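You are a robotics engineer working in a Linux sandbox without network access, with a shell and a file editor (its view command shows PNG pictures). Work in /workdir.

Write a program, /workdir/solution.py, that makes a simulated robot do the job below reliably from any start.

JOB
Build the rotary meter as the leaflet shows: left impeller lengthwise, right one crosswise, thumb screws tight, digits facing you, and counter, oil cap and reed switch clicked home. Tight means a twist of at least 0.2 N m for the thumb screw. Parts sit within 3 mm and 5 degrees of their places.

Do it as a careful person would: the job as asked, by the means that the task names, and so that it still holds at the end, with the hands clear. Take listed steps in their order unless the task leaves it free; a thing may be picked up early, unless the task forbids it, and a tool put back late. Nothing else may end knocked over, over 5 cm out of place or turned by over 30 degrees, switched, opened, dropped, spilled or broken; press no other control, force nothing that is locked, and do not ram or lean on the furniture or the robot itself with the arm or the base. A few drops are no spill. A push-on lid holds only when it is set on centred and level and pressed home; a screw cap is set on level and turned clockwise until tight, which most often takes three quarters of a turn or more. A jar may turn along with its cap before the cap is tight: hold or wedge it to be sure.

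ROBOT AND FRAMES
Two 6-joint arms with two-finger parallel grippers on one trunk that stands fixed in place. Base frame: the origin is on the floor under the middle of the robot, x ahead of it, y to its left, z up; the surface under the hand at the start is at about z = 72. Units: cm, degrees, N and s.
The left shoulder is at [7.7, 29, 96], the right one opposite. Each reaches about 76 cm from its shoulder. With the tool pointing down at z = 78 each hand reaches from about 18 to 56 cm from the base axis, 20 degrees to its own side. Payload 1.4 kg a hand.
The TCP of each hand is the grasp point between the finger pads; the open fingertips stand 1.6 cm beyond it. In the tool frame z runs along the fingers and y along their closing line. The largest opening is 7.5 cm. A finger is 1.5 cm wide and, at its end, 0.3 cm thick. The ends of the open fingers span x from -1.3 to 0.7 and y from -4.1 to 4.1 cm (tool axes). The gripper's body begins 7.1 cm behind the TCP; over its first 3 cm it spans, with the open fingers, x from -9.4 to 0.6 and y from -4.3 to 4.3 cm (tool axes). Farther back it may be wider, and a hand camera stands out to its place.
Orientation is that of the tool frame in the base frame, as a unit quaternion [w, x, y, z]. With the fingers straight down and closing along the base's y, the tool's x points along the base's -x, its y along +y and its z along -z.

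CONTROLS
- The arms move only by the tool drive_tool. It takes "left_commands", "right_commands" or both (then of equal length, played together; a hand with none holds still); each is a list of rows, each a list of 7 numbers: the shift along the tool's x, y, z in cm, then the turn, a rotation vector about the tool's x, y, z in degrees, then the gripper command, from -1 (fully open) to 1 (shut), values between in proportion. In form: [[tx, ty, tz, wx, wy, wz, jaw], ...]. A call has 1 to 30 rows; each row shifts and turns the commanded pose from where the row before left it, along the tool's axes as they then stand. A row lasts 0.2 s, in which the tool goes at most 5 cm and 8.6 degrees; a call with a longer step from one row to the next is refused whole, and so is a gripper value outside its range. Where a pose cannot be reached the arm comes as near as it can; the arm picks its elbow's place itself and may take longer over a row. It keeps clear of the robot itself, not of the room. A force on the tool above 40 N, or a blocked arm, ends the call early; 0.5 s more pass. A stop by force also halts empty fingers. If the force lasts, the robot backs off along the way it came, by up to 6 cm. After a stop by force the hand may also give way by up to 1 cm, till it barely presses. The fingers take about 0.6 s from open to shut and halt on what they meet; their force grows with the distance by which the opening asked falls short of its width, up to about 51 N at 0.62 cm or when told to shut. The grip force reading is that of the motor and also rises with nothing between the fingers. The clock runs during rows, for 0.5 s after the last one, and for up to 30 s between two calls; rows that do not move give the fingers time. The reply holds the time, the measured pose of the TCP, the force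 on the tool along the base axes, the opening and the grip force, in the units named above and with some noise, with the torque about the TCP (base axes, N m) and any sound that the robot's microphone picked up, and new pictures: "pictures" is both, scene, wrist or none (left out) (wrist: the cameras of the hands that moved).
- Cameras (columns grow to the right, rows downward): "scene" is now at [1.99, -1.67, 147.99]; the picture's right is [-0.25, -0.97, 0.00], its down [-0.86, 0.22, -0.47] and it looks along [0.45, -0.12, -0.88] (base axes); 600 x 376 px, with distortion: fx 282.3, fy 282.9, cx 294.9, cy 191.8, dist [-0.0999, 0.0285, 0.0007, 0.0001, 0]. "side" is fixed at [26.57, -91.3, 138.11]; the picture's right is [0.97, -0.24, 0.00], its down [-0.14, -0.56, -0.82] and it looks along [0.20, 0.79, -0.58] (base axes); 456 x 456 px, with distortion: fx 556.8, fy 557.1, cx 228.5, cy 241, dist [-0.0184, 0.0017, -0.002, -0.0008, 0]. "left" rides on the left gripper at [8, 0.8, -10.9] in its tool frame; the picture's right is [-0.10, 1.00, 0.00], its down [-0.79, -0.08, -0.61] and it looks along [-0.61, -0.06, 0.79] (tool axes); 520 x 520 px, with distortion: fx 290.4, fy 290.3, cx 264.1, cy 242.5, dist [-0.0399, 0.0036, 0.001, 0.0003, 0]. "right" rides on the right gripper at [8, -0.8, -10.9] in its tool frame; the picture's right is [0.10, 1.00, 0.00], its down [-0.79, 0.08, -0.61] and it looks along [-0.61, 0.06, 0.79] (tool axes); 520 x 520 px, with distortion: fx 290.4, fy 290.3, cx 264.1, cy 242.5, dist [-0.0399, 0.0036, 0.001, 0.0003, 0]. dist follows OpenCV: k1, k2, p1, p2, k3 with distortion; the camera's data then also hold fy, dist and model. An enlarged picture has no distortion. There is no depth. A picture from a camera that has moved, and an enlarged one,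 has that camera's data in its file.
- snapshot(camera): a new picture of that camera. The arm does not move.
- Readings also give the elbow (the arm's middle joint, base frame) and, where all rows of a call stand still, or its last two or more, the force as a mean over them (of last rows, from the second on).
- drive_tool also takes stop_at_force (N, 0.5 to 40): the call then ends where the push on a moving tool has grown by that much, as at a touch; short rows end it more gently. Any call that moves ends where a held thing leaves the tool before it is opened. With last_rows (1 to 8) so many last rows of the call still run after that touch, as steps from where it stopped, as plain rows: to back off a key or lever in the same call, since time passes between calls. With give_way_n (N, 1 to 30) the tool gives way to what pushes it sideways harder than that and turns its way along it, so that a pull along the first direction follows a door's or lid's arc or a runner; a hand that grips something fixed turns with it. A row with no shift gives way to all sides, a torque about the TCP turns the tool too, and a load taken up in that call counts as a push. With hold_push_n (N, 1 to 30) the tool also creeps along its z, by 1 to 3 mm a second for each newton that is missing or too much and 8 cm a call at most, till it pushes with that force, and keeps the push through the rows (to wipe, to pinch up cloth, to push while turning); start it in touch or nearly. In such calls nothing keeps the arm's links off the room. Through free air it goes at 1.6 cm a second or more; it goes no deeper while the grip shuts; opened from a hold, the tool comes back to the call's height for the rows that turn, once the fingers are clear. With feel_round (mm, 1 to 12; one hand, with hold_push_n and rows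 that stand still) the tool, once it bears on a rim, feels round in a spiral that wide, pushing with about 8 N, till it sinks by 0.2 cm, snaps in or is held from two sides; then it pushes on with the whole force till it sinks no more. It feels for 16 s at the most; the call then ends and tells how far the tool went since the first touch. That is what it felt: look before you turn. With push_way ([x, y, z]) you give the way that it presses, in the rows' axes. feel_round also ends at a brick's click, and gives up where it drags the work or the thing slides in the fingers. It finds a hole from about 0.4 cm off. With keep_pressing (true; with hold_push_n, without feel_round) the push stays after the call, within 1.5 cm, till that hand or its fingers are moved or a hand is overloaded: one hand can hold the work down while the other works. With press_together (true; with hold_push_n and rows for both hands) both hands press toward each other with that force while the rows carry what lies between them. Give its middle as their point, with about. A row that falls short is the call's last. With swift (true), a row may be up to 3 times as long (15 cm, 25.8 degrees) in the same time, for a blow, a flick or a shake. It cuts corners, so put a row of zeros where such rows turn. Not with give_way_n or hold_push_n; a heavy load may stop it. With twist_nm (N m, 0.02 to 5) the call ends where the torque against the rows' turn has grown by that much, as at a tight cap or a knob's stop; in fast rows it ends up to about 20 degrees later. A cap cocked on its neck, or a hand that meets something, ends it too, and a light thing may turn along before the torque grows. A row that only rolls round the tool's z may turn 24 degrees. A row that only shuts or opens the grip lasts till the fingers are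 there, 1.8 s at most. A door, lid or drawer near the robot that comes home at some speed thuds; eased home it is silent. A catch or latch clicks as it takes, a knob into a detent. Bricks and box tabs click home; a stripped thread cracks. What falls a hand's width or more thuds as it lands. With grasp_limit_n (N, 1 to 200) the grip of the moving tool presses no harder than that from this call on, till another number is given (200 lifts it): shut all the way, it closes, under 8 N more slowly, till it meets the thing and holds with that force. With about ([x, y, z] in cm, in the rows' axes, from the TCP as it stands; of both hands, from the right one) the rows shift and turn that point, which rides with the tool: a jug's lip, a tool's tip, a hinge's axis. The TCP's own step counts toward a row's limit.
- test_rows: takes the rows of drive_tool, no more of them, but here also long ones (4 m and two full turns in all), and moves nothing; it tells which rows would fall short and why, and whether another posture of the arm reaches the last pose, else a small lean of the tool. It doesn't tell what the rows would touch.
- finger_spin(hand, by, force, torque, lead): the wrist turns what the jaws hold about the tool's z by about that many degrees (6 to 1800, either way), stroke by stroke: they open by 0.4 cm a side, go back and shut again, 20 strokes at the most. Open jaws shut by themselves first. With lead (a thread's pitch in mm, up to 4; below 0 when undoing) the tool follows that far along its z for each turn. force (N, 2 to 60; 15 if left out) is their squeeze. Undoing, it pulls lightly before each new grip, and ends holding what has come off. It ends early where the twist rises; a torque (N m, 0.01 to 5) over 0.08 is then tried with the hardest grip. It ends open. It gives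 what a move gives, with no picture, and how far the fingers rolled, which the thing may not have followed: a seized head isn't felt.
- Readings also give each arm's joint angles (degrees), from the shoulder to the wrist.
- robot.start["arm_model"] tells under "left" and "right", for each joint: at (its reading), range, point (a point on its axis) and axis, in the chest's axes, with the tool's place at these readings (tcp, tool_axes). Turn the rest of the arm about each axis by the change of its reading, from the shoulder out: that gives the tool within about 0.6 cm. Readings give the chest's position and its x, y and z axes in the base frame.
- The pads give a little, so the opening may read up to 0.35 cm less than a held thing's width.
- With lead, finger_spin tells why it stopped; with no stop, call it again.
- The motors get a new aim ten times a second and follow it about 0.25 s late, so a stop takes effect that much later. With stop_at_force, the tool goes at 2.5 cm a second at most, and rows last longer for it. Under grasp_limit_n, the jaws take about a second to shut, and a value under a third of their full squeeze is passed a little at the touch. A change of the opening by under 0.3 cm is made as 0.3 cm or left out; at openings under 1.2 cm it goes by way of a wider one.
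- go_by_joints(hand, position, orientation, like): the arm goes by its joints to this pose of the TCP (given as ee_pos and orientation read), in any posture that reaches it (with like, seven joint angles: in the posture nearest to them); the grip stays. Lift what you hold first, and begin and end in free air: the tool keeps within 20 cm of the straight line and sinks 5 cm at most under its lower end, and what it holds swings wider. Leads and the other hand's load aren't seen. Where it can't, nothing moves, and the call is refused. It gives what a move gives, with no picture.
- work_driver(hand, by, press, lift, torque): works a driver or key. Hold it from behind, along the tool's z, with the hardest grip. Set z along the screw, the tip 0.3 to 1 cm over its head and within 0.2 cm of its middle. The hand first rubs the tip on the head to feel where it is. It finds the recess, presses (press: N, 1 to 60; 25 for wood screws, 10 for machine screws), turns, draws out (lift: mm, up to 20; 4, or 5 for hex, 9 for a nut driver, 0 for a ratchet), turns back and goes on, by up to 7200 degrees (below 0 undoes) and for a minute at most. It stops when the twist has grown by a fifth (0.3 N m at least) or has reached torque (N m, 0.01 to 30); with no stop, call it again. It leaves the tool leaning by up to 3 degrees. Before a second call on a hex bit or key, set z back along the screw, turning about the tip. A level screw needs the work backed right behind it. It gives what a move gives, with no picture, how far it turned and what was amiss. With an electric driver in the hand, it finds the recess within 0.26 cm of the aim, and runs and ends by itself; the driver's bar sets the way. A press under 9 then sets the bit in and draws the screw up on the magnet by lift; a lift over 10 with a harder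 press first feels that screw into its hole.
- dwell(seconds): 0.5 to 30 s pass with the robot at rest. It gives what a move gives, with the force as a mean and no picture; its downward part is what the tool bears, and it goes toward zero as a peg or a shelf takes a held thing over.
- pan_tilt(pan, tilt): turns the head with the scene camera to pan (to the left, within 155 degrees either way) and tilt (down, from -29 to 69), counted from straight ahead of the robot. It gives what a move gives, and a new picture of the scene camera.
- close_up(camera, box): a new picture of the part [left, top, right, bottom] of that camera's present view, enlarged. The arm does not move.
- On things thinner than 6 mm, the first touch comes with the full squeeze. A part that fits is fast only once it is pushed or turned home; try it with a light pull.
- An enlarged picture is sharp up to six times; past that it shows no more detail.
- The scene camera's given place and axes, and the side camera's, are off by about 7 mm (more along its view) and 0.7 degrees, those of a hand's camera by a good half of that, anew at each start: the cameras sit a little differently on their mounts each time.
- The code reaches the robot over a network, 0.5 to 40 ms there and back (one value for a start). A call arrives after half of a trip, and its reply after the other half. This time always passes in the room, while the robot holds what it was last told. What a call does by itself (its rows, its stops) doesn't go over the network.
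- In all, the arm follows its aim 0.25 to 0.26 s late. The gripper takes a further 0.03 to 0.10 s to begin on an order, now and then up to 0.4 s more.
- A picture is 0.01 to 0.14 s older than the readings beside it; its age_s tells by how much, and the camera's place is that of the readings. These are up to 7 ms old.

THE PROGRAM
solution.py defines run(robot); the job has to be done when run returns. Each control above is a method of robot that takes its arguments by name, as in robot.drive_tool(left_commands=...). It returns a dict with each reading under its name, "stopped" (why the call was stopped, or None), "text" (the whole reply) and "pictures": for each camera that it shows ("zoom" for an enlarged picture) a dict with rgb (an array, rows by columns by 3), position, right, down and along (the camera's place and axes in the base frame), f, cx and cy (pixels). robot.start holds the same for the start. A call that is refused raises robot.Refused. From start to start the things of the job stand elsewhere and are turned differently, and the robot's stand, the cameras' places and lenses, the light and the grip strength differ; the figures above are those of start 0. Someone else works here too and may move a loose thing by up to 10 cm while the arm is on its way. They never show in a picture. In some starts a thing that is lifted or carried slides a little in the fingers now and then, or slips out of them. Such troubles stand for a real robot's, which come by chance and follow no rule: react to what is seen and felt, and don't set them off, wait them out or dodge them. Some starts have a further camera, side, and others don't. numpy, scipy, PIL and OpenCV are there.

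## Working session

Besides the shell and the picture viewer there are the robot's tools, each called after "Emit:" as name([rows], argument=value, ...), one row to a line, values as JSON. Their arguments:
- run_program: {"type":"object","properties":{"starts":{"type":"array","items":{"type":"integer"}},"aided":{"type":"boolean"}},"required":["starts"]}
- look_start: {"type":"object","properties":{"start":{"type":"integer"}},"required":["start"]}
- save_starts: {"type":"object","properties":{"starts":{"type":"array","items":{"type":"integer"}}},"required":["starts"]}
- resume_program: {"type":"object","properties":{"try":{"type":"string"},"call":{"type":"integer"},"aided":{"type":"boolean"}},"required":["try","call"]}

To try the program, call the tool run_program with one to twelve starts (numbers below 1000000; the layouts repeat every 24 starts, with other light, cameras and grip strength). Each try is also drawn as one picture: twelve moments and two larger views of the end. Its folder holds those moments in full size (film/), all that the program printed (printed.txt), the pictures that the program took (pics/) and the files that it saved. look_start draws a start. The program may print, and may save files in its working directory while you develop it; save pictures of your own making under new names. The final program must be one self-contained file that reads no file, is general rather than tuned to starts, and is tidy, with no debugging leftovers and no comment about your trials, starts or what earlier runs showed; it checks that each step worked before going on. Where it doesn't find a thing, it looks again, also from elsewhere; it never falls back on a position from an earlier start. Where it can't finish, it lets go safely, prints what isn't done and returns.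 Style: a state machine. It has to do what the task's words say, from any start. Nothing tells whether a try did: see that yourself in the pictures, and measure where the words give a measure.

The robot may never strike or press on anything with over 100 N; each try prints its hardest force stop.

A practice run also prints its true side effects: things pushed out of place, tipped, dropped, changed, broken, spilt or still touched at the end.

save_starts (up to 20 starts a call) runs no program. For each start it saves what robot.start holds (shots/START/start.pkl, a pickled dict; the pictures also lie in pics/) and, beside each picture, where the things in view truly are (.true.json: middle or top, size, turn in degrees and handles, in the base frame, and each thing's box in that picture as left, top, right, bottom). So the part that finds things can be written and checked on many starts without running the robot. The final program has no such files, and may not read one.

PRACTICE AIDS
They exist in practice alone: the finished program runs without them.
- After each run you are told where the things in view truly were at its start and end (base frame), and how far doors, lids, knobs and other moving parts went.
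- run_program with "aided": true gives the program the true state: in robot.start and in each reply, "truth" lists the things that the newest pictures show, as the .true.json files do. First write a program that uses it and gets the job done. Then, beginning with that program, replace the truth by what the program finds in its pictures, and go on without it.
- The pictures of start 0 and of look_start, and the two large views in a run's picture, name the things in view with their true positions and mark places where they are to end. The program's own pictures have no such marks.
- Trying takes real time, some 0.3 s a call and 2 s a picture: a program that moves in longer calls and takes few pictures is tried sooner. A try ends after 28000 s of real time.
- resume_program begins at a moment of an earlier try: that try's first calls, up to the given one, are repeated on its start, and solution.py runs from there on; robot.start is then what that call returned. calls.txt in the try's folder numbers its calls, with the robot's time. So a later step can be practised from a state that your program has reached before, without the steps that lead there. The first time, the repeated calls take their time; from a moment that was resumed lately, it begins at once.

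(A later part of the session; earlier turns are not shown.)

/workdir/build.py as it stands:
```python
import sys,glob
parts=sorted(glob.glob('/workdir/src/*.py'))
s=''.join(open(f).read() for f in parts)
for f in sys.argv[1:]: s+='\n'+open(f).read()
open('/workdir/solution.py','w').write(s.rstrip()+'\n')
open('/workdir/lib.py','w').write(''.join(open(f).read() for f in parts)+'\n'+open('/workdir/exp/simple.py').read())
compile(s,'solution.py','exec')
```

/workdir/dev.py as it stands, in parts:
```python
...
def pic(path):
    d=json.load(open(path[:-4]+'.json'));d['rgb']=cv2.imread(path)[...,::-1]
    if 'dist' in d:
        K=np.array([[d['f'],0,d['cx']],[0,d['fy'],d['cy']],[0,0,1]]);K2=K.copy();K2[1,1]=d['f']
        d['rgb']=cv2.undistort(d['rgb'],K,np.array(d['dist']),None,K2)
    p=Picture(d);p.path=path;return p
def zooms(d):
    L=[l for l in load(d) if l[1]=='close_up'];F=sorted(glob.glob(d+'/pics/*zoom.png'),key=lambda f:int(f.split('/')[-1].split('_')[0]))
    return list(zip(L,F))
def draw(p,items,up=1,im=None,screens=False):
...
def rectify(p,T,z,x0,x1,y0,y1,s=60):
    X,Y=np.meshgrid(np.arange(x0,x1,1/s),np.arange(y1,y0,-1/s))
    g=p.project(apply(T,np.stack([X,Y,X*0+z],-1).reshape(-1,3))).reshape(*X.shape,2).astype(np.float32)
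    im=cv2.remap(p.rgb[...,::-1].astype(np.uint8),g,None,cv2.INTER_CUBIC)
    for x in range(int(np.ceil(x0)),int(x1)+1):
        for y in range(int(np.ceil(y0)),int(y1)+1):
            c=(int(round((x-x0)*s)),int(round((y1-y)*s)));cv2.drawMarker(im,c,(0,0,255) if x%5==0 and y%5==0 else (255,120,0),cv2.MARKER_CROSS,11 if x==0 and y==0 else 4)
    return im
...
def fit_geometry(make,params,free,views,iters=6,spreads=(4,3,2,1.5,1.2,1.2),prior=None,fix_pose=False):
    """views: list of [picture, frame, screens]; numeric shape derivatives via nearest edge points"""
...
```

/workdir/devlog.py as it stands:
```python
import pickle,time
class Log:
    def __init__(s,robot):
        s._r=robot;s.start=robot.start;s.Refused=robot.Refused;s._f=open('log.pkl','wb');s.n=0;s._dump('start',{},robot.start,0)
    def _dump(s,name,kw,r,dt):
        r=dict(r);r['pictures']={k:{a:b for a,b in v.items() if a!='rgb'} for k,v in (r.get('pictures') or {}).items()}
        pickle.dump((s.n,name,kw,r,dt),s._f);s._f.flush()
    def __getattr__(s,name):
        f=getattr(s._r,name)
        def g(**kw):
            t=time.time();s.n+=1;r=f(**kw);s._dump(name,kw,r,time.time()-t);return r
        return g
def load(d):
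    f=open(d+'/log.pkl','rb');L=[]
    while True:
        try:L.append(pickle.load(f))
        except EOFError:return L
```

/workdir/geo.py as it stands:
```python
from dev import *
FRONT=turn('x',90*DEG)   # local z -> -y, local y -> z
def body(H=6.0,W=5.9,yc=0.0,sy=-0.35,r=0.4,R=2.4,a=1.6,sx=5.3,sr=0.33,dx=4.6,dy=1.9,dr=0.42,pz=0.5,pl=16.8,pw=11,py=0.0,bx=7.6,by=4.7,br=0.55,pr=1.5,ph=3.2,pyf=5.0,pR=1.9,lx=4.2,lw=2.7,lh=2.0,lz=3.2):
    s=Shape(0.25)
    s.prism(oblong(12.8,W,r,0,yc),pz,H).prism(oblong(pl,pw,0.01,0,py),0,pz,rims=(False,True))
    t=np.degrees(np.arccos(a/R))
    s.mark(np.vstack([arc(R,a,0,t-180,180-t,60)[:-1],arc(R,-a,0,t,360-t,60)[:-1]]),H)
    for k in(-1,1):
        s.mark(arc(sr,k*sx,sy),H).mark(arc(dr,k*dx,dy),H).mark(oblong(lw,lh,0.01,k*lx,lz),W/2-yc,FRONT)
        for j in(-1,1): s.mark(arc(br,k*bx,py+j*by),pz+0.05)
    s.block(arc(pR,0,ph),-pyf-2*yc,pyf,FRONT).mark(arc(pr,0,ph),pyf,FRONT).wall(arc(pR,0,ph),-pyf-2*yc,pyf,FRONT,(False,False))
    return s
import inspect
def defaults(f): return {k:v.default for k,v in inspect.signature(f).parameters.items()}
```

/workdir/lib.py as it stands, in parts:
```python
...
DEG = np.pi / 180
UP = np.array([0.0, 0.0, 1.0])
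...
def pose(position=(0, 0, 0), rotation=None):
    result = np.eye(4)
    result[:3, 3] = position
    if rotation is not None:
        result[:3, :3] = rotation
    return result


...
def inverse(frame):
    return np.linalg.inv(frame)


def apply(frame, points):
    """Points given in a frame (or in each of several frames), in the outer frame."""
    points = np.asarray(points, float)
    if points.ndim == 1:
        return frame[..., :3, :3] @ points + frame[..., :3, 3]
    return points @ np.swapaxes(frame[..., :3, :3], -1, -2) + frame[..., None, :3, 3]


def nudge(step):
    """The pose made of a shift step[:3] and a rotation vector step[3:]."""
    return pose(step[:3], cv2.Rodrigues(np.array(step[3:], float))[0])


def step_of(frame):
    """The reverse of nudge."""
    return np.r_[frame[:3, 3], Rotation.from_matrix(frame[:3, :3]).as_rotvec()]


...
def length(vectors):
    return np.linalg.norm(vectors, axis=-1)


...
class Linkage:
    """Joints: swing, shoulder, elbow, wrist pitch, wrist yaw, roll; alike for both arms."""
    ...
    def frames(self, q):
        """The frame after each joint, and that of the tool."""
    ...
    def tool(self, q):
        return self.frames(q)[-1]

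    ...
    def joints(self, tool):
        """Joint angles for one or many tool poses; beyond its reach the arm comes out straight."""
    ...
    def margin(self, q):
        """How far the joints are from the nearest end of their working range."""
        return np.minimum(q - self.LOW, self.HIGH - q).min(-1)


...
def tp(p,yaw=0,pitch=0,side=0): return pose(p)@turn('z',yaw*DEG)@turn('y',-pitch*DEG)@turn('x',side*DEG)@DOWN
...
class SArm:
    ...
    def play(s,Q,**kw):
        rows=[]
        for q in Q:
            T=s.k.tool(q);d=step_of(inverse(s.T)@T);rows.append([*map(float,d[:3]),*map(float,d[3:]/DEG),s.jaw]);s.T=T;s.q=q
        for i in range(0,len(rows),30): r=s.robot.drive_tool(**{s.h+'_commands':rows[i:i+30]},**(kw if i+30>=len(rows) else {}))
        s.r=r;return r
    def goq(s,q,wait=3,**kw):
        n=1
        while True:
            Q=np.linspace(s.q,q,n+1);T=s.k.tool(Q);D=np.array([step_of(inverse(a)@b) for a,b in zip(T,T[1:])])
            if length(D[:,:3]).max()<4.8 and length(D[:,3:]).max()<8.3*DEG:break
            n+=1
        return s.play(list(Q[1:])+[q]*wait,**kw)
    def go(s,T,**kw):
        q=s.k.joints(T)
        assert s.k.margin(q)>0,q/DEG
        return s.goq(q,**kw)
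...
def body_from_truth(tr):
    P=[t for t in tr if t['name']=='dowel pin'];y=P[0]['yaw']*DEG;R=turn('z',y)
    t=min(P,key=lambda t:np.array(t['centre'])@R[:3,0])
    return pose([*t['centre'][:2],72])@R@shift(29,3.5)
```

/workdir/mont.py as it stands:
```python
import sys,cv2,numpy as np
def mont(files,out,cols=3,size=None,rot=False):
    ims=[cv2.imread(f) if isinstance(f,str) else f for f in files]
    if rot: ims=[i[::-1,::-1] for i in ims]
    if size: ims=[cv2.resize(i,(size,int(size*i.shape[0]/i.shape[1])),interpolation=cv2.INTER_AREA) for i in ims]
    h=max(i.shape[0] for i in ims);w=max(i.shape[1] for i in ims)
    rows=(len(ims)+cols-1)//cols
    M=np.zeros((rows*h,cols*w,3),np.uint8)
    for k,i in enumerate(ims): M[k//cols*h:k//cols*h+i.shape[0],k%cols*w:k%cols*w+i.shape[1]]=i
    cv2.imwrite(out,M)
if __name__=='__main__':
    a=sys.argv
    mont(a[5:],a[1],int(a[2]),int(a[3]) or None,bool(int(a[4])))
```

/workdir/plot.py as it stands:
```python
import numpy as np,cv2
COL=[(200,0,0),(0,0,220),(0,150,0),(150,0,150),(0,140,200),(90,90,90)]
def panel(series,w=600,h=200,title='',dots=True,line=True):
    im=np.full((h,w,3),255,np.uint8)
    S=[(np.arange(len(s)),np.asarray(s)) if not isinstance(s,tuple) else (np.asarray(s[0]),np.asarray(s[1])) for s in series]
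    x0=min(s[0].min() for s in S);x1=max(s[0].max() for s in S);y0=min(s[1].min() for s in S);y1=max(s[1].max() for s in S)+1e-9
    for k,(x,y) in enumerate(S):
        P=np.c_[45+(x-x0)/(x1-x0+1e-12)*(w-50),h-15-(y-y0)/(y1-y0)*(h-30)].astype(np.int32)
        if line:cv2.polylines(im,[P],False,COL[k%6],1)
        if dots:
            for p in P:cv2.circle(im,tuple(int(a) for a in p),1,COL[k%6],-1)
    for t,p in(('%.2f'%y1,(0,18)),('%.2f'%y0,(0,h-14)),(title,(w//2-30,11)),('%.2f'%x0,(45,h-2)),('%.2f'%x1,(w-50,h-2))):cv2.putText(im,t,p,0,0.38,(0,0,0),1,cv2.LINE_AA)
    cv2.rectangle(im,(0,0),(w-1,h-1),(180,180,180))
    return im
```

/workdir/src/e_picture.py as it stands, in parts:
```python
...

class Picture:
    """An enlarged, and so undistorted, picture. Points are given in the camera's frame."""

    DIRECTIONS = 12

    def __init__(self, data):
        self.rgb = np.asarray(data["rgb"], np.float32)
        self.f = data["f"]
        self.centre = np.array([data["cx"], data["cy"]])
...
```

```bash
cd /workdir; cat > cal1.py <<'E'
from dev import *
from scipy.optimize import least_squares
D=pickle.load(open('cal.pkl','rb'))
st=pickle.load(open('shots/0/start.pkl','rb'));K={h:Linkage(st,h) for h in('left','right')}
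def grav(k,q):
    F=k.frames(q);ax=[f[:3,i] for f,i in zip(F,(2,1,1,1,2,0))]
    ms=[(1,1.2,apply(F[1],(0,0,13))),(2,0.9,apply(F[2],(12,0,5))),(3,0.45,apply(F[3],(6,0,5))),(4,0.35,apply(F[4],(2,0,0))),(5,0.6,apply(F[5],(8,0,-0.8)))]
    return np.array([sum(m*9.81/100*np.cross(c-F[j][:3,3],-UP)@ax[j] for i,m,c in ms if i>=j) for j in range(6)])
X0={}
for h in K:
    X=np.mean([inverse(o['tool'])@o['stated'] for d in D.values() for o in d if o['h']==h],0);X0[h]=pose(X[:3,3],Rotation.from_matrix(X[:3,:3]).as_matrix())
    if __name__=='__main__':print(h,step_of(X0[h]).round(4).tolist())
for d in D.values():
    for i,o in enumerate(d): o['g']=grav(K[o['h']],o['q']);o['dir']=np.sign(o['q']-d[i-1]['q'])
def solve(d,mode):
    def res(x,split=False):
        B=d[0]['B']@nudge([*x[:3],0,0,0]);R=[]
        for o in d:
            y=x[4:34] if o['h']=='left' else x[34:]
            dq=y[6:12]*DEG+('g' in mode)*y[12:18]*DEG*o['g']+('d' in mode)*y[18:24]*DEG*o['dir']+('s' in mode)*y[24:30]*DEG*np.tanh(o['g']/0.02)
            T=K[o['h']].tool(o['q']+dq)@inverse(K[o['h']].tool(o['q']))@o['tool']
            Tm=B@inverse(o['M'])@inverse(X0[o['h']]@nudge(y[:6]*[1,1,1,DEG,DEG,DEG]))
            R.append(step_of(inverse(T)@Tm)/[1,1,1,DEG,DEG,DEG])
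        if split:return np.array(R)
        return np.r_[(np.array(R)/[.1,.1,.1,.25,.25,.25]).ravel(),x/np.r_[2,2,2,1,[.4,.4,.5,.5,.5,.5]+[3]*24,[.4,.4,.5,.5,.5,.5]+[3]*24]]
    x=least_squares(res,np.zeros(64),max_nfev=6).x
    return x,res(x,True)
if __name__=='__main__':
  for n,d in D.items():
    for mode in('','g','gds'):
        x,R=solve(d,mode);print(n,mode,'rms',np.sqrt((R**2).mean(0)),'body',apply(d[0]['B'],x[:3]))
        if mode!='g':
            for y in(x[4:34],x[34:]):print('    ',*y.reshape(5,6)[:2 if mode=='' else 5])
E
time ./py cal1.py
```

```text
left [7.9588, 0.8109, -10.8527, -0.4964, -0.5471, 1.6017]
right [8.049, -0.792, -10.8978, -0.5335, -0.4838, 1.4156]
008_start0  rms [0.11 0.13 0.08 0.23 0.2  0.22] body [ 45.78 -10.72  71.72]
     [ 0.44 -0.08 -0.47  0.49  0.39  0.12] [-0.49 -0.51  1.18 -0.16 -0.39 -0.58]
     [0.18 0.3  0.03 0.55 0.17 0.07] [-1.23  0.44 -0.4   2.69  1.65  0.04]
008_start0 g rms [0.1  0.12 0.08 0.21 0.16 0.21] body [ 45.8  -10.51  71.72]
008_start0 gds rms [0.07 0.08 0.06 0.15 0.12 0.13] body [ 45.97 -10.53  71.62]
     [ 0.47 -0.16 -0.4   0.34  0.3   0.03] [-0.21 -0.79  1.05 -0.14 -0.36 -0.35] [-0.    0.1  -0.15  0.19  0.85 -0.02] [-0.13 -0.11 -0.06 -0.06 -0.17 -0.05] [-0.   -0.79  1.05 -0.14 -0.01  0.12]
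     [0.2  0.29 0.04 0.55 0.19 0.08] [-1.15  0.6  -1.06  1.32  1.65  0.11] [ 0.   -0.02  0.21  0.24 -0.09 -0.  ] [-0.2  -0.09 -0.04 -0.11 -0.17 -0.11] [ 0.    0.6  -1.06  1.32 -0.08 -0.05]
008_start5  rms [0.1  0.1  0.09 0.2  0.16 0.22] body [46.95 -5.38 71.01]
     [-0.38 -0.15 -0.48  0.49  0.04  0.18] [ 0.23  0.84 -0.2  -0.45  0.42 -0.46]
     [-0.03  0.23  0.42 -0.15 -0.33 -0.21] [ 0.55 -0.03  1.34 -2.95 -0.77  1.25]
008_start5 g rms [0.1  0.09 0.08 0.18 0.16 0.21] body [46.79 -5.45 71.18]
008_start5 gds rms [0.08 0.05 0.06 0.14 0.14 0.12] body [46.86 -5.48 71.17]
     [-0.38 -0.09 -0.52  0.38  0.11  0.22] [ 0.09  0.46 -0.48 -0.16  0.4  -0.61] [-0.    0.    0.08  0.3   0.52 -0.01] [-0.16 -0.07 -0.03 -0.05 -0.18 -0.09] [-0.    0.46 -0.48 -0.16 -0.01  0.08]
     [-0.05  0.21  0.41 -0.32 -0.29 -0.17] [ 0.57 -0.68  0.54 -1.36 -0.87  1.25] [-0.    0.12  0.07  0.11  0.67  0.02] [-0.11 -0.12 -0.04 -0.02 -0.08 -0.08] [-0.   -0.68  0.54 -1.36  0.08 -0.01]
008_start12  rms [0.1  0.1  0.09 0.23 0.2  0.22] body [46.16 -0.55 71.26]
     [-0.    0.47 -0.15 -0.14 -0.02 -0.01] [-0.82  0.22  0.81 -0.62  1.56 -0.39]
     [-0.31  0.15  0.04  0.22  0.22  0.19] [-1.25  0.64  0.03  1.21  2.67 -3.16]
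008_start12 g rms [0.1  0.1  0.08 0.21 0.19 0.22] body [46.12 -0.44 71.33]
008_start12 gds rms [0.07 0.06 0.07 0.17 0.18 0.15] body [46.29 -0.37 71.4 ]
     [ 0.03  0.48 -0.16 -0.21 -0.06 -0.06] [-0.55 -0.26  1.1  -0.32  1.52 -0.15] [ 0.    0.08 -0.31  0.52 -0.31 -0.  ] [-0.13 -0.08  0.01 -0.02 -0.16 -0.09] [ 0.   -0.26  1.1  -0.32  0.06  0.06]
     [-0.31  0.17  0.02  0.05  0.15  0.15] [-1.11  0.59 -1.13  0.76  2.65 -3.05] [-0.   -0.    0.27  0.36  0.21 -0.  ] [-0.21 -0.05  0.06  0.01 -0.17 -0.08] [-0.    0.59 -1.13  0.76  0.02 -0.09]
real	0m25.923s
user	0m25.872s
sys	0m0.028s
```

```bash
cd /workdir; sed -i 's/shift(29,3.5)/shift(26.5,4.5)/' exp/simple.py
cat > exp/e2.py <<'E'
def run(robot):
    robot=Log(robot)
    A={h:SArm(robot,h) for h in('left','right')}
    B=body_from_truth(robot.start['truth']);c=apply(B,(0,0,5))
    park={h:np.array([-75*a.k.mirror,-20,110,70,0,0])*DEG for h,a in A.items()}
    for h,a in A.items(): a.goq(park[h],0)
    robot.close_up(camera='scene',box=[60,38,540,338])
    d=apply(B,(0,2,0))-robot.start['pictures']['scene']['position']
    p=robot.pan_tilt(pan=float(np.arctan2(d[1],d[0])/DEG),tilt=float(min(68,np.arctan2(-d[2],length(d[:2]))/DEG)))['pictures']['scene']
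    w=300*p['f']/1450;hh=188*p['f']/1450
    for j in(-1,1):
        for i in(-2,0,2):
            u,v=p['cx']+i*w*.97,p['cy']+j*hh*.97
            robot.close_up(camera='scene',box=[u-w,v-hh,u+w,v+hh])
    h=min(A,key=lambda h:length(apply(B,(-21,0,0))-A[h].k.base)) if int(p['f']*10)%2 else 'right'
    a=A[h];tg=apply(B,(-21,2,0) if h=='left' else (19,-5,0))
    az=np.arctan2(*(tg-a.k.base)[1::-1])/DEG
    for pitch in range(10,70,5):
        T=tp(tg+[0,0,21],az,pitch)
        if a.k.margin(a.k.joints(T))>0.05:break
    a.go(T)
    robot.close_up(camera=h,box=[80,0,440,360])
    for jaw,hw in((-1,120),(0,75),(0.7,55)):
        a.jaw=jaw;a.play([a.q]*3)
        robot.close_up(camera=h,box=[264-hw,240-hw,264+hw,240+hw])
E
python3 build.py devlog.py exp/simple.py exp/e2.py
```

```text
(no output)
```

Emit:
run_program(starts=[0,1,2,3,4,5,6,7,8,9,10,11], aided=true)

```text
start 0: the program ran to its end; ended at 16 s after 18 calls; force stops 0; side effects: none; picture: runs/009_start0/film.png
truly, at the start (base frame, cm): impeller middle [55.5, 15.0, 77.6], turned -65.0 degrees; dowel pin middle [41.5, 16.0, 74.2], turned -90.0 degrees; ball bearing middle [64.5, 17.8, 72.6], turned -167.0 degrees; timing gear middle [28.4, -3.6, 72.7], turned 30.0 degrees; impeller middle [55.5, 6.0, 77.6], turned -125.0 degrees; dowel pin middle [41.5, 10.5, 74.2], turned -90.0 degrees; ball bearing middle [28.6, 16.5, 72.6], turned 9.0 degrees; timing gear middle [34.8, 16.7, 72.7], turned -134.0 degrees; head plate middle [52.8, -30.2, 72.7], turned -105.0 degrees; magnet coupling middle [56.5, 0.0, 72.6], turned -107.0 degrees; gear cover middle [38.9, -30.9, 74.4], turned 86.0 degrees; thumb screw middle [48.1, 14.8, 76.6], turned -90.0 degrees; thumb screw middle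 [48.4, 1.4, 73.5], turned 74.0 degrees; oil cap middle [29.6, -14.9, 72.9], turned 25.0 degrees; counter middle [30.8, -41.9, 73.8], turned -8.0 degrees; reed switch middle [40.5, 1.7, 74.0], turned -144.0 degrees
truly, at the end (base frame, cm): impeller middle [55.5, 15.0, 77.6], turned -65.0 degrees; dowel pin middle [41.5, 16.0, 74.2], turned -90.0 degrees; ball bearing middle [64.5, 17.8, 72.6], turned -167.0 degrees; timing gear middle [28.4, -3.6, 72.7], turned 30.0 degrees; impeller middle [55.5, 6.0, 77.6], turned -125.0 degrees; dowel pin middle [41.5, 10.5, 74.2], turned -90.0 degrees; ball bearing middle [28.6, 16.5, 72.6], turned 9.0 degrees; timing gear middle [34.8, 16.7, 72.7], turned -134.0 degrees; head plate middle [52.8, -30.2, 72.7], turned -105.0 degrees; magnet coupling middle [56.5, 0.0, 72.6], turned -107.0 degrees; gear cover middle [38.9, -30.9, 74.4], turned 86.0 degrees; thumb screw middle [48.1, 14.8, 76.6], turned -90.0 degrees; thumb screw middle [48.4, 1.4, 73.5], turned 74.0 degrees; oil cap middle [29.6, -14.9, 72.9], turned 25.0 degrees; counter middle [30.8, -41.9, 73.8], turned -8.0 degrees; reed switch middle [40.5, 1.7, 74.0], turned -144.0 degrees

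start 1: the program ran to its end; ended at 14 s after 18 calls; force stops 0; side effects: none; picture: runs/009_start1/film.png
truly, at the start (base frame, cm): impeller middle [70.3, 3.5, 73.1], turned 110.0 degrees; dowel pin middle [46.5, 6.0, 74.2], turned -90.0 degrees; ball bearing middle [35.5, -20.8, 72.6], turned 26.0 degrees; timing gear middle [37.6, -14.4, 72.7], turned 39.0 degrees; impeller middle [63.4, -15.0, 73.1], turned 16.0 degrees; dowel pin middle [46.5, 0.5, 74.2], turned -90.0 degrees; ball bearing middle [34.1, -26.0, 72.6], turned 32.0 degrees; timing gear middle [61.1, -25.7, 72.7], turned -54.0 degrees; head plate middle [49.6, -43.2, 72.7], turned 78.0 degrees; magnet coupling middle [39.7, 0.8, 72.6], turned 57.0 degrees; gear cover middle [43.5, -25.9, 74.5], turned 99.0 degrees; thumb screw middle [53.1, 4.8, 76.6], turned -90.0 degrees; thumb screw middle [52.6, -9.8, 72.8], turned -70.0 degrees; oil cap middle [32.1, -31.6, 72.9], turned -141.0 degrees; counter middle [39.4, -44.4, 73.8], turned 164.0 degrees; reed switch middle [41.3, -7.6, 74.0], turned 81.0 degrees
truly, at the end (base frame, cm): impeller middle [70.3, 3.5, 73.1], turned 110.0 degrees; dowel pin middle [46.5, 6.0, 74.2], turned -90.0 degrees; ball bearing middle [35.5, -20.8, 72.6], turned 26.0 degrees; timing gear middle [37.6, -14.4, 72.7], turned 39.0 degrees; impeller middle [63.4, -15.0, 73.1], turned 16.0 degrees; dowel pin middle [46.5, 0.5, 74.2], turned -90.0 degrees; ball bearing middle [34.1, -26.0, 72.6], turned 32.0 degrees; timing gear middle [61.1, -25.7, 72.7], turned -54.0 degrees; head plate middle [49.6, -43.2, 72.7], turned 78.0 degrees; magnet coupling middle [39.7, 0.8, 72.6], turned 57.0 degrees; gear cover middle [43.5, -25.9,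 74.5], turned 99.0 degrees; thumb screw middle [53.1, 4.8, 76.6], turned -90.0 degrees; thumb screw middle [52.6, -9.8, 72.8], turned -70.0 degrees; oil cap middle [32.1, -31.6, 72.9], turned -141.0 degrees; counter middle [39.4, -44.4, 73.8], turned 164.0 degrees; reed switch middle [41.3, -7.6, 74.0], turned 81.0 degrees

start 2: the program ran to its end; ended at 14 s after 18 calls; force stops 0; side effects: none; picture: runs/009_start2/film.png
truly, at the start (base frame, cm): impeller middle [71.7, 19.9, 76.7], turned 28.0 degrees; dowel pin middle [41.5, 21.0, 74.2], turned -90.0 degrees; ball bearing middle [28.6, 8.1, 72.6], turned -109.0 degrees; timing gear middle [28.5, -6.3, 72.7], turned -12.0 degrees; impeller middle [56.1, 0.7, 73.1], turned 176.0 degrees; dowel pin middle [41.5, 15.5, 74.2], turned -90.0 degrees; ball bearing middle [46.8, -16.9, 72.6], turned 0.0 degrees; timing gear middle [30.0, -32.0, 72.7], turned 89.0 degrees; head plate middle [55.4, -28.1, 72.7], turned -123.0 degrees; magnet coupling middle [29.8, 13.8, 72.6], turned -100.0 degrees; gear cover middle [56.4, -12.1, 74.4], turned 66.0 degrees; thumb screw middle [49.0, 23.6, 73.9], turned -144.0 degrees; thumb screw middle [48.1, 10.8, 76.6], turned -90.0 degrees; oil cap middle [35.1, -4.5, 72.9], turned -117.0 degrees; counter middle [35.5, -22.3, 73.8], turned -135.0 degrees; reed switch middle [37.8, 6.1, 74.0], turned -3.0 degrees
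truly, at the end (base frame, cm): impeller middle [71.7, 19.9, 76.7], turned 28.0 degrees; dowel pin middle [41.5, 21.0, 74.2], turned -90.0 degrees; ball bearing middle [28.6, 8.1, 72.6], turned -109.0 degrees; timing gear middle [28.5, -6.3, 72.7], turned -12.0 degrees; impeller middle [56.1, 0.7, 73.1], turned 176.0 degrees; dowel pin middle [41.5, 15.5, 74.2], turned -90.0 degrees; ball bearing middle [46.8, -16.9, 72.6], turned 0.0 degrees; timing gear middle [30.0, -32.0, 72.7], turned 89.0 degrees; head plate middle [55.4, -28.1, 72.7], turned -123.0 degrees; magnet coupling middle [29.8, 13.8, 72.6], turned -100.0 degrees; gear cover middle [56.4, -12.1, 74.4], turned 66.0 degrees; thumb screw middle [49.0, 23.6, 73.9], turned -144.0 degrees; thumb screw middle [48.1, 10.8, 76.6], turned -90.0 degrees; oil cap middle [35.1, -4.5, 72.9], turned -117.0 degrees; counter middle [35.5, -22.3, 73.8], turned -135.0 degrees; reed switch middle [37.8, 6.1, 74.0], turned -3.0 degrees

start 3: the program ran to its end; ended at 15 s after 18 calls; force stops 0; side effects: none; picture: runs/009_start3/film.png
truly, at the start (base frame, cm): impeller middle [65.5, 10.0, 77.6], turned -65.0 degrees; dowel pin middle [51.5, 11.0, 74.2], turned -90.0 degrees; ball bearing middle [41.7, -2.4, 72.6], turned -57.0 degrees; timing gear middle [38.2, 10.6, 72.7], turned 27.0 degrees; impeller middle [63.9, -9.4, 73.1], turned -180.0 degrees; dowel pin middle [51.5, 5.5, 74.2], turned -90.0 degrees; ball bearing middle [37.9, -7.3, 72.6], turned 30.0 degrees; timing gear middle [41.6, -12.7, 72.7], turned -14.0 degrees; head plate middle [64.7, -38.4, 72.7], turned -50.0 degrees; magnet coupling middle [37.7, -27.8, 72.6], turned 167.0 degrees; gear cover middle [47.3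, -27.0, 74.5], turned 71.0 degrees; thumb screw middle [58.1, 9.8, 76.6], turned -90.0 degrees; thumb screw middle [58.1, 0.8, 76.6], turned -90.0 degrees; oil cap middle [36.8, -23.4, 72.9], turned -10.0 degrees; counter middle [49.5, -42.1, 73.8], turned -127.0 degrees; reed switch middle [47.0, -6.0, 74.0], turned 90.0 degrees
truly, at the end (base frame, cm): impeller middle [65.5, 10.0, 77.6], turned -65.0 degrees; dowel pin middle [51.5, 11.0, 74.2], turned -90.0 degrees; ball bearing middle [41.7, -2.4, 72.6], turned -57.0 degrees; timing gear middle [38.2, 10.6, 72.7], turned 27.0 degrees; impeller middle [63.9, -9.4, 73.1], turned -180.0 degrees; dowel pin middle [51.5, 5.5, 74.2], turned -90.0 degrees; ball bearing middle [37.9, -7.3, 72.6], turned 30.0 degrees; timing gear middle [41.6, -12.7, 72.7], turned -14.0 degrees; head plate middle [64.7, -38.4, 72.7], turned -50.0 degrees; magnet coupling middle [37.7, -27.8, 72.6], turned 167.0 degrees; gear cover middle [47.3, -27.0, 74.5], turned 71.0 degrees; thumb screw middle [58.1, 9.8, 76.6], turned -90.0 degrees; thumb screw middle [58.1, 0.8, 76.6], turned -90.0 degrees; oil cap middle [36.8, -23.4, 72.9], turned -10.0 degrees; counter middle [49.5, -42.1, 73.8], turned -127.0 degrees; reed switch middle [47.0, -6.0, 74.0], turned 90.0 degrees

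start 4: the program ran to its end; ended at 15 s after 18 calls; force stops 0; side effects: none; picture: runs/009_start4/film.png
truly, at the start (base frame, cm): impeller middle [60.5, 5.0, 77.6], turned -65.0 degrees; dowel pin middle [46.5, 6.0, 74.2], turned -90.0 degrees; ball bearing middle [32.6, -11.8, 72.6], turned 92.0 degrees; timing gear middle [41.2, -23.9, 72.7], turned 60.0 degrees; impeller middle [61.8, -12.2, 76.7], turned 76.0 degrees; dowel pin middle [46.5, 0.5, 74.2], turned -90.0 degrees; ball bearing middle [35.2, -19.8, 72.6], turned -167.0 degrees; timing gear middle [50.9, -32.6, 72.7], turned 127.0 degrees; head plate middle [62.3, -28.1, 72.7], turned -108.0 degrees; magnet coupling middle [40.2, -13.2, 72.6], turned 121.0 degrees; gear cover middle [56.1, -44.6, 74.4], turned -81.0 degrees; thumb screw middle [53.1, 4.8, 76.6], turned -90.0 degrees; thumb screw middle [52.6, -9.3, 72.8], turned 95.0 degrees; oil cap middle [39.0, -35.6, 72.9], turned -68.0 degrees; counter middle [44.8, -39.1, 73.8], turned 172.0 degrees; reed switch middle [44.3, -13.3, 74.0], turned -175.0 degrees
truly, at the end (base frame, cm): impeller middle [60.5, 5.0, 77.6], turned -65.0 degrees; dowel pin middle [46.5, 6.0, 74.2], turned -90.0 degrees; ball bearing middle [32.6, -11.8, 72.6], turned 92.0 degrees; timing gear middle [41.2, -23.9, 72.7], turned 60.0 degrees; impeller middle [61.8, -12.2, 76.7], turned 76.0 degrees; dowel pin middle [46.5, 0.5, 74.2], turned -90.0 degrees; ball bearing middle [35.2, -19.8, 72.6], turned -167.0 degrees; timing gear middle [50.9, -32.6, 72.7], turned 127.0 degrees; head plate middle [62.3, -28.1, 72.7], turned -108.0 degrees; magnet coupling middle [40.2, -13.2, 72.6], turned 121.0 degrees; gear cover middle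 [56.1, -44.6, 74.4], turned -81.0 degrees; thumb screw middle [53.1, 4.8, 76.6], turned -90.0 degrees; thumb screw middle [52.6, -9.3, 72.8], turned 95.0 degrees; oil cap middle [39.0, -35.6, 72.9], turned -68.0 degrees; counter middle [44.8, -39.1, 73.8], turned 172.0 degrees; reed switch middle [44.3, -13.3, 74.0], turned -175.0 degrees

start 5: the program ran to its end; ended at 16 s after 18 calls; force stops 0; side effects: none; picture: runs/009_start5/film.png
truly, at the start (base frame, cm): impeller middle [55.5, 20.0, 77.6], turned -65.0 degrees; dowel pin middle [41.5, 21.0, 74.2], turned -90.0 degrees; ball bearing middle [28.5, 6.1, 72.6], turned 143.0 degrees; timing gear middle [26.8, -1.6, 72.7], turned 135.0 degrees; impeller middle [49.8, 5.2, 76.7], turned -62.0 degrees; dowel pin middle [41.5, 15.5, 74.2], turned -90.0 degrees; ball bearing middle [38.9, 2.1, 72.6], turned -33.0 degrees; timing gear middle [33.7, 0.4, 72.7], turned 57.0 degrees; head plate middle [65.6, -33.1, 72.7], turned -178.0 degrees; magnet coupling middle [48.7, -17.8, 72.6], turned 103.0 degrees; gear cover middle [40.9, -27.6, 74.4], turned -129.0 degrees; thumb screw middle [48.1, 19.8, 76.6], turned -90.0 degrees; thumb screw middle [48.1, 10.8, 76.6], turned -90.0 degrees; oil cap middle [35.0, -15.2, 72.9], turned -88.0 degrees; counter middle [28.6, -21.5, 73.8], turned -77.0 degrees; reed switch middle [44.3, 4.1, 74.0], turned 83.0 degrees
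truly, at the end (base frame, cm): impeller middle [55.5, 20.0, 77.6], turned -65.0 degrees; dowel pin middle [41.5, 21.0, 74.2], turned -90.0 degrees; ball bearing middle [28.5, 6.1, 72.6], turned 143.0 degrees; timing gear middle [26.8, -1.6, 72.7], turned 135.0 degrees; impeller middle [49.8, 5.2, 76.7], turned -62.0 degrees; dowel pin middle [41.5, 15.5, 74.2], turned -90.0 degrees; ball bearing middle [38.9, 2.1, 72.6], turned -33.0 degrees; timing gear middle [33.7, 0.4, 72.7], turned 57.0 degrees; head plate middle [65.6, -33.1, 72.7], turned -178.0 degrees; magnet coupling middle [48.7, -17.8, 72.6], turned 103.0 degrees; gear cover middle [40.9, -27.6, 74.4], turned -129.0 degrees; thumb screw middle [48.1, 19.8, 76.6], turned -90.0 degrees; thumb screw middle [48.1, 10.8, 76.6], turned -90.0 degrees; oil cap middle [35.0, -15.2, 72.9], turned -88.0 degrees; counter middle [28.6, -21.5, 73.8], turned -77.0 degrees; reed switch middle [44.3, 4.1, 74.0], turned 83.0 degrees

start 6: the program ran to its end; ended at 15 s after 18 calls; force stops 0; side effects: none; picture: runs/009_start6/film.png
truly, at the start (base frame, cm): impeller middle [50.5, 15.0, 77.6], turned -65.0 degrees; dowel pin middle [36.5, 16.0, 74.2], turned -90.0 degrees; ball bearing middle [29.3, -9.1, 72.6], turned 19.0 degrees; timing gear middle [53.5, -17.3, 72.7], turned -22.0 degrees; impeller middle [50.5, 6.0, 77.6], turned -125.0 degrees; dowel pin middle [36.5, 10.5, 74.2], turned -90.0 degrees; ball bearing middle [23.0, -11.6, 72.6], turned -69.0 degrees; timing gear middle [30.7, 4.0, 72.7], turned 96.0 degrees; head plate middle [48.5, -32.6, 72.7], turned 95.0 degrees; magnet coupling middle [22.6, 1.4, 72.6], turned -122.0 degrees; gear cover middle [39.3,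 -30.9, 74.4], turned -90.0 degrees; thumb screw middle [43.1, 14.8, 76.6], turned -90.0 degrees; thumb screw middle [54.8, -3.1, 72.8], turned -54.0 degrees; oil cap middle [24.1, -18.9, 72.9], turned 56.0 degrees; counter middle [24.7, -37.3, 73.8], turned -13.0 degrees; reed switch middle [36.3, -4.9, 74.1], turned -148.0 degrees
truly, at the end (base frame, cm): impeller middle [50.5, 15.0, 77.6], turned -65.0 degrees; dowel pin middle [36.5, 16.0, 74.2], turned -90.0 degrees; ball bearing middle [29.3, -9.1, 72.6], turned 19.0 degrees; timing gear middle [53.5, -17.3, 72.7], turned -22.0 degrees; impeller middle [50.5, 6.0, 77.6], turned -125.0 degrees; dowel pin middle [36.5, 10.5, 74.2], turned -90.0 degrees; ball bearing middle [23.0, -11.6, 72.6], turned -69.0 degrees; timing gear middle [30.7, 4.0, 72.7], turned 96.0 degrees; head plate middle [48.5, -32.6, 72.7], turned 95.0 degrees; magnet coupling middle [22.6, 1.4, 72.6], turned -122.0 degrees; gear cover middle [39.3, -30.9, 74.4], turned -90.0 degrees; thumb screw middle [43.1, 14.8, 76.6], turned -90.0 degrees; thumb screw middle [54.8, -3.1, 72.8], turned -54.0 degrees; oil cap middle [24.1, -18.9, 72.9], turned 56.0 degrees; counter middle [24.7, -37.3, 73.8], turned -13.0 degrees; reed switch middle [36.3, -4.9, 74.1], turned -148.0 degrees

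start 7: the program ran to its end; ended at 13 s after 18 calls; force stops 0; side effects: none; picture: runs/009_start7/film.png
truly, at the start (base frame, cm): impeller middle [55.5, 15.0, 77.6], turned -65.0 degrees; dowel pin middle [41.5, 16.0, 74.2], turned -90.0 degrees; ball bearing middle [35.3, -12.9, 72.6], turned 168.0 degrees; timing gear middle [36.1, -26.2, 72.7], turned 78.0 degrees; impeller middle [54.2, 0.4, 76.7], turned 45.0 degrees; dowel pin middle [41.5, 10.5, 74.2], turned -90.0 degrees; ball bearing middle [27.5, -16.0, 72.6], turned -105.0 degrees; timing gear middle [32.7, 10.7, 72.7], turned 142.0 degrees; head plate middle [53.4, -23.7, 72.8], turned 88.0 degrees; magnet coupling middle [40.3, -11.6, 72.7], turned 2.0 degrees; gear cover middle [44.9, -36.2, 74.4], turned -87.0 degrees; thumb screw middle [48.1, 14.8, 76.6], turned -90.0 degrees; thumb screw middle [48.1, 5.8, 76.6], turned -90.0 degrees; oil cap middle [30.2, -21.4, 72.9], turned 69.0 degrees; counter middle [33.5, -35.9, 73.8], turned -138.0 degrees; reed switch middle [32.6, -5.5, 74.0], turned 91.0 degrees
truly, at the end (base frame, cm): impeller middle [55.5, 15.0, 77.6], turned -65.0 degrees; dowel pin middle [41.5, 16.0, 74.2], turned -90.0 degrees; ball bearing middle [35.3, -12.9, 72.6], turned 168.0 degrees; timing gear middle [36.1, -26.2, 72.7], turned 78.0 degrees; impeller middle [54.2, 0.4, 76.7], turned 45.0 degrees; dowel pin middle [41.5, 10.5, 74.2], turned -90.0 degrees; ball bearing middle [27.5, -16.0, 72.6], turned -105.0 degrees; timing gear middle [32.7, 10.7, 72.7], turned 142.0 degrees; head plate middle [53.4, -23.7, 72.8], turned 88.0 degrees; magnet coupling middle [40.3, -11.6, 72.7], turned 2.0 degrees; gear cover middle [44.9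, -36.2, 74.4], turned -87.0 degrees; thumb screw middle [48.1, 14.8, 76.6], turned -90.0 degrees; thumb screw middle [48.1, 5.8, 76.6], turned -90.0 degrees; oil cap middle [30.2, -21.4, 72.9], turned 69.0 degrees; counter middle [33.5, -35.9, 73.8], turned -138.0 degrees; reed switch middle [32.6, -5.5, 74.0], turned 91.0 degrees

start 8: the program ran to its end; ended at 17 s after 18 calls; force stops 0; side effects: none; picture: runs/009_start8/film.png
truly, at the start (base frame, cm): impeller middle [60.5, 10.0, 77.6], turned -65.0 degrees; dowel pin middle [46.5, 11.0, 74.2], turned -90.0 degrees; ball bearing middle [41.1, -6.0, 72.6], turned -93.0 degrees; timing gear middle [58.4, -28.3, 72.7], turned 142.0 degrees; impeller middle [64.6, -7.8, 76.7], turned -41.0 degrees; dowel pin middle [46.5, 5.5, 74.2], turned -90.0 degrees; ball bearing middle [33.7, 5.0, 72.6], turned 116.0 degrees; timing gear middle [40.7, -10.9, 72.7], turned -161.0 degrees; head plate middle [61.0, -40.8, 72.7], turned -124.0 degrees; magnet coupling middle [36.1, -17.3, 72.6], turned 58.0 degrees; gear cover middle [45.3, -39.3, 74.4], turned 66.0 degrees; thumb screw middle [53.1, 9.8, 76.6], turned -90.0 degrees; thumb screw middle [54.9, -2.9, 73.8], turned 35.0 degrees; oil cap middle [44.5, -27.4, 72.9], turned 174.0 degrees; counter middle [34.7, -32.2, 73.8], turned 162.0 degrees; reed switch middle [49.2, -6.5, 72.8], turned 11.0 degrees
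truly, at the end (base frame, cm): impeller middle [60.5, 10.0, 77.6], turned -65.0 degrees; dowel pin middle [46.5, 11.0, 74.2], turned -90.0 degrees; ball bearing middle [41.1, -6.0, 72.6], turned -93.0 degrees; timing gear middle [58.4, -28.3, 72.7], turned 142.0 degrees; impeller middle [64.6, -7.8, 76.7], turned -41.0 degrees; dowel pin middle [46.5, 5.5, 74.2], turned -90.0 degrees; ball bearing middle [33.7, 5.0, 72.6], turned 116.0 degrees; timing gear middle [40.7, -10.9, 72.7], turned -161.0 degrees; head plate middle [61.0, -40.8, 72.7], turned -124.0 degrees; magnet coupling middle [36.1, -17.3, 72.6], turned 58.0 degrees; gear cover middle [45.3, -39.3, 74.4], turned 66.0 degrees; thumb screw middle [53.1, 9.8, 76.6], turned -90.0 degrees; thumb screw middle [54.9, -2.9, 73.8], turned 35.0 degrees; oil cap middle [44.5, -27.4, 72.9], turned 174.0 degrees; counter middle [34.7, -32.2, 73.8], turned 162.0 degrees; reed switch middle [49.2, -6.5, 72.8], turned 11.0 degrees

start 9: the program ran to its end; ended at 15 s after 18 calls; force stops 0; side effects: none; picture: runs/009_start9/film.png
truly, at the start (base frame, cm): impeller middle [28.3, 62.2, 75.0], turned -122.0 degrees; dowel pin middle [25.1, 47.7, 74.2], turned -45.0 degrees; ball bearing middle [34.2, 31.7, 72.6], turned 47.0 degrees; timing gear middle [56.4, 41.6, 72.7], turned 138.0 degrees; impeller middle [42.1, 50.6, 77.6], turned -80.0 degrees; dowel pin middle [29.0, 43.8, 74.2], turned -45.0 degrees; ball bearing middle [25.4, 36.9, 72.6], turned -73.0 degrees; timing gear middle [49.5, 46.8, 72.7], turned 61.0 degrees; head plate middle [66.6, 23.0, 72.7], turned -44.0 degrees; magnet coupling middle [31.2, 18.1, 72.6], turned -135.0 degrees; gear cover middle [47.7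, 18.3, 74.5], turned -95.0 degrees; thumb screw middle [30.6, 51.6, 76.6], turned -45.0 degrees; thumb screw middle [37.0, 45.2, 76.6], turned -45.0 degrees; oil cap middle [48.5, 4.6, 72.9], turned -172.0 degrees; counter middle [56.5, 5.5, 73.8], turned -26.0 degrees; reed switch middle [40.5, 33.6, 74.1], turned -177.0 degrees
truly, at the end (base frame, cm): impeller middle [28.3, 62.2, 75.0], turned -122.0 degrees; dowel pin middle [25.1, 47.7, 74.2], turned -45.0 degrees; ball bearing middle [34.2, 31.7, 72.6], turned 47.0 degrees; timing gear middle [56.4, 41.6, 72.7], turned 138.0 degrees; impeller middle [42.1, 50.6, 77.6], turned -80.0 degrees; dowel pin middle [29.0, 43.8, 74.2], turned -45.0 degrees; ball bearing middle [25.4, 36.9, 72.6], turned -73.0 degrees; timing gear middle [49.5, 46.8, 72.7], turned 61.0 degrees; head plate middle [66.6, 23.0, 72.7], turned -44.0 degrees; magnet coupling middle [31.2, 18.1, 72.6], turned -135.0 degrees; gear cover middle [47.7, 18.3, 74.5], turned -95.0 degrees; thumb screw middle [30.6, 51.6, 76.6], turned -45.0 degrees; thumb screw middle [37.0, 45.2, 76.6], turned -45.0 degrees; oil cap middle [48.5, 4.6, 72.9], turned -172.0 degrees; counter middle [56.5, 5.5, 73.8], turned -26.0 degrees; reed switch middle [40.5, 33.6, 74.1], turned -177.0 degrees

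start 10: the program ran to its end; ended at 16 s after 18 calls; force stops 0; side effects: none; picture: runs/009_start10/film.png
truly, at the start (base frame, cm): impeller middle [64.9, 10.4, 73.1], turned 72.0 degrees; dowel pin middle [41.5, 16.0, 74.2], turned -90.0 degrees; ball bearing middle [31.3, -9.7, 72.6], turned -11.0 degrees; timing gear middle [37.3, -10.3, 72.7], turned 104.0 degrees; impeller middle [56.7, -2.9, 73.1], turned 75.0 degrees; dowel pin middle [41.5, 10.5, 74.2], turned -90.0 degrees; ball bearing middle [27.9, 14.8, 72.6], turned -100.0 degrees; timing gear middle [59.0, -17.6, 72.7], turned -4.0 degrees; head plate middle [49.7, -29.5, 72.7], turned -97.0 degrees; magnet coupling middle [30.3, -1.8, 72.6], turned -141.0 degrees; gear cover middle [37.3, -18.9, 74.5], turned -171.0 degrees; thumb screw middle [48.1, 14.8, 76.6], turned -90.0 degrees; thumb screw middle [48.1, 5.8, 76.6], turned -90.0 degrees; oil cap middle [30.1, -27.3, 72.9], turned -72.0 degrees; counter middle [31.3, -35.5, 73.8], turned 59.0 degrees; reed switch middle [60.6, -1.3, 72.7], turned 103.0 degrees
truly, at the end (base frame, cm): impeller middle [64.9, 10.4, 73.1], turned 72.0 degrees; dowel pin middle [41.5, 16.0, 74.2], turned -90.0 degrees; ball bearing middle [31.3, -9.7, 72.6], turned -11.0 degrees; timing gear middle [37.3, -10.3, 72.7], turned 104.0 degrees; impeller middle [56.7, -2.9, 73.1], turned 75.0 degrees; dowel pin middle [41.5, 10.5, 74.2], turned -90.0 degrees; ball bearing middle [27.9, 14.8, 72.6], turned -100.0 degrees; timing gear middle [59.0, -17.6, 72.7], turned -4.0 degrees; head plate middle [49.7, -29.5, 72.7], turned -97.0 degrees; magnet coupling middle [30.3, -1.8, 72.6], turned -141.0 degrees; gear cover middle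 [37.3, -18.9, 74.5], turned -171.0 degrees; thumb screw middle [48.1, 14.8, 76.6], turned -90.0 degrees; thumb screw middle [48.1, 5.8, 76.6], turned -90.0 degrees; oil cap middle [30.1, -27.3, 72.9], turned -72.0 degrees; counter middle [31.3, -35.5, 73.8], turned 59.0 degrees; reed switch middle [60.6, -1.3, 72.7], turned 103.0 degrees

start 11: the program ran to its end; ended at 16 s after 18 calls; force stops 0; side effects: none; picture: runs/009_start11/film.png
truly, at the start (base frame, cm): impeller middle [55.5, 5.0, 77.6], turned -65.0 degrees; dowel pin middle [41.5, 6.0, 74.2], turned -90.0 degrees; ball bearing middle [33.0, -4.9, 72.6], turned 155.0 degrees; timing gear middle [54.6, -21.9, 72.7], turned 55.0 degrees; impeller middle [55.3, -8.9, 76.7], turned 10.0 degrees; dowel pin middle [41.5, 0.5, 74.2], turned -90.0 degrees; ball bearing middle [33.4, -13.9, 72.6], turned 55.0 degrees; timing gear middle [31.8, -21.6, 72.7], turned 98.0 degrees; head plate middle [48.2, -47.7, 72.7], turned -52.0 degrees; magnet coupling middle [59.8, -13.9, 72.6], turned -119.0 degrees; gear cover middle [42.1, -34.7, 74.4], turned -9.0 degrees; thumb screw middle [48.1, 4.8, 76.6], turned -90.0 degrees; thumb screw middle [34.7, -15.3, 72.8], turned 69.0 degrees; oil cap middle [29.1, -33.9, 72.9], turned 149.0 degrees; counter middle [32.2, -49.4, 73.8], turned -112.0 degrees; reed switch middle [40.5, -19.5, 74.0], turned -118.0 degrees
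truly, at the end (base frame, cm): impeller middle [55.5, 5.0, 77.6], turned -65.0 degrees; dowel pin middle [41.5, 6.0, 74.2], turned -90.0 degrees; ball bearing middle [33.0, -4.9, 72.6], turned 155.0 degrees; timing gear middle [54.6, -21.9, 72.7], turned 55.0 degrees; impeller middle [55.3, -8.9, 76.7], turned 10.0 degrees; dowel pin middle [41.5, 0.5, 74.2], turned -90.0 degrees; ball bearing middle [33.4, -13.9, 72.6], turned 55.0 degrees; timing gear middle [31.8, -21.6, 72.7], turned 98.0 degrees; head plate middle [48.2, -47.7, 72.7], turned -52.0 degrees; magnet coupling middle [59.8, -13.9, 72.6], turned -119.0 degrees; gear cover middle [42.1, -34.7, 74.4], turned -9.0 degrees; thumb screw middle [48.1, 4.8, 76.6], turned -90.0 degrees; thumb screw middle [34.7, -15.3, 72.8], turned 69.0 degrees; oil cap middle [29.1, -33.9, 72.9], turned 149.0 degrees; counter middle [32.2, -49.4, 73.8], turned -112.0 degrees; reed switch middle [40.5, -19.5, 74.0], turned -118.0 degrees
```

```bash
cd /workdir; ls -l --time-style=full-iso runs/009*/log.pkl | awk '{print substr($7,1,8)}' | sort | tr '\n' ' '; python3 - <<'E'
s=open('src/e_picture.py').read()
s=s.replace('''class Picture:''','''def stitched(tiles):
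    """One large picture out of enlarged parts of the same view."""
    f = tiles[0]["f"]
    boxes = np.array([(np.array([[0, 0], np.subtract(tile["rgb"].shape[1::-1], 1)])
                       - [tile["cx"], tile["cy"]]) * f / tile["f"] for tile in tiles])
    origin = boxes[:, 0].min(0)
    size = (boxes[:, 1].max(0) - origin).astype(int)
    rgb = np.zeros((size[1], size[0], 3), np.uint8)
    for tile, box in zip(tiles, boxes):
        warp = np.c_[np.eye(2) * f / tile["f"], box[0] - origin]
        cv2.warpAffine(np.ascontiguousarray(tile["rgb"]), warp, tuple(size), rgb,
                       borderMode=cv2.BORDER_TRANSPARENT)
    return dict(tiles[0], rgb=rgb, cx=-origin[0], cy=-origin[1])


class Picture:''')
open('src/e_picture.py','w').write(s)
E
python3 build.py devlog.py exp/simple.py exp/e2.py; cat >> dev.py <<'E'
def raw(path):
    d=json.load(open(path[:-4]+'.json'));d['rgb']=cv2.imread(path)[...,::-1];return d
def survey(s):
    d=sorted(glob.glob(f'runs/009_start{s}')+glob.glob(f'runs/010_start{s}'))[0]
    Z=zooms(d);p=Picture(stitched([raw(f) for l,f in Z[1:7]]));tr={}
    for l in load(d):
        for t in l[3].get('truth',[]): tr.setdefault((t['name'],round(t['centre'][0]),round(t['centre'][1])),t)
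    p.truth=list(tr.values());p.B=body_from_truth(p.truth);p.Z=Z;p.dir=d
    return p
E
cat > /tmp/a.py <<'E'
from dev import *
ims=[]
for s in map(int,sys.argv[1:]):
    p=survey(s);im=p.rgb[...,::-1].astype(np.uint8)[:,200:-200].copy();cv2.putText(im,str(s),(10,50),0,2,(0,0,255),3);ims.append(im)
print(p.size,p.f)
mont(ims,'/tmp/m.png',2,900)
E
./py /tmp/a.py 1 2 3 8 9 10
```

```text
00:16:46 00:16:49 00:16:49 00:16:51 00:17:26 00:17:26 00:17:28 00:17:29 00:18:01 00:18:04 00:18:05 00:18:06 [1731  733] 1365.2
```

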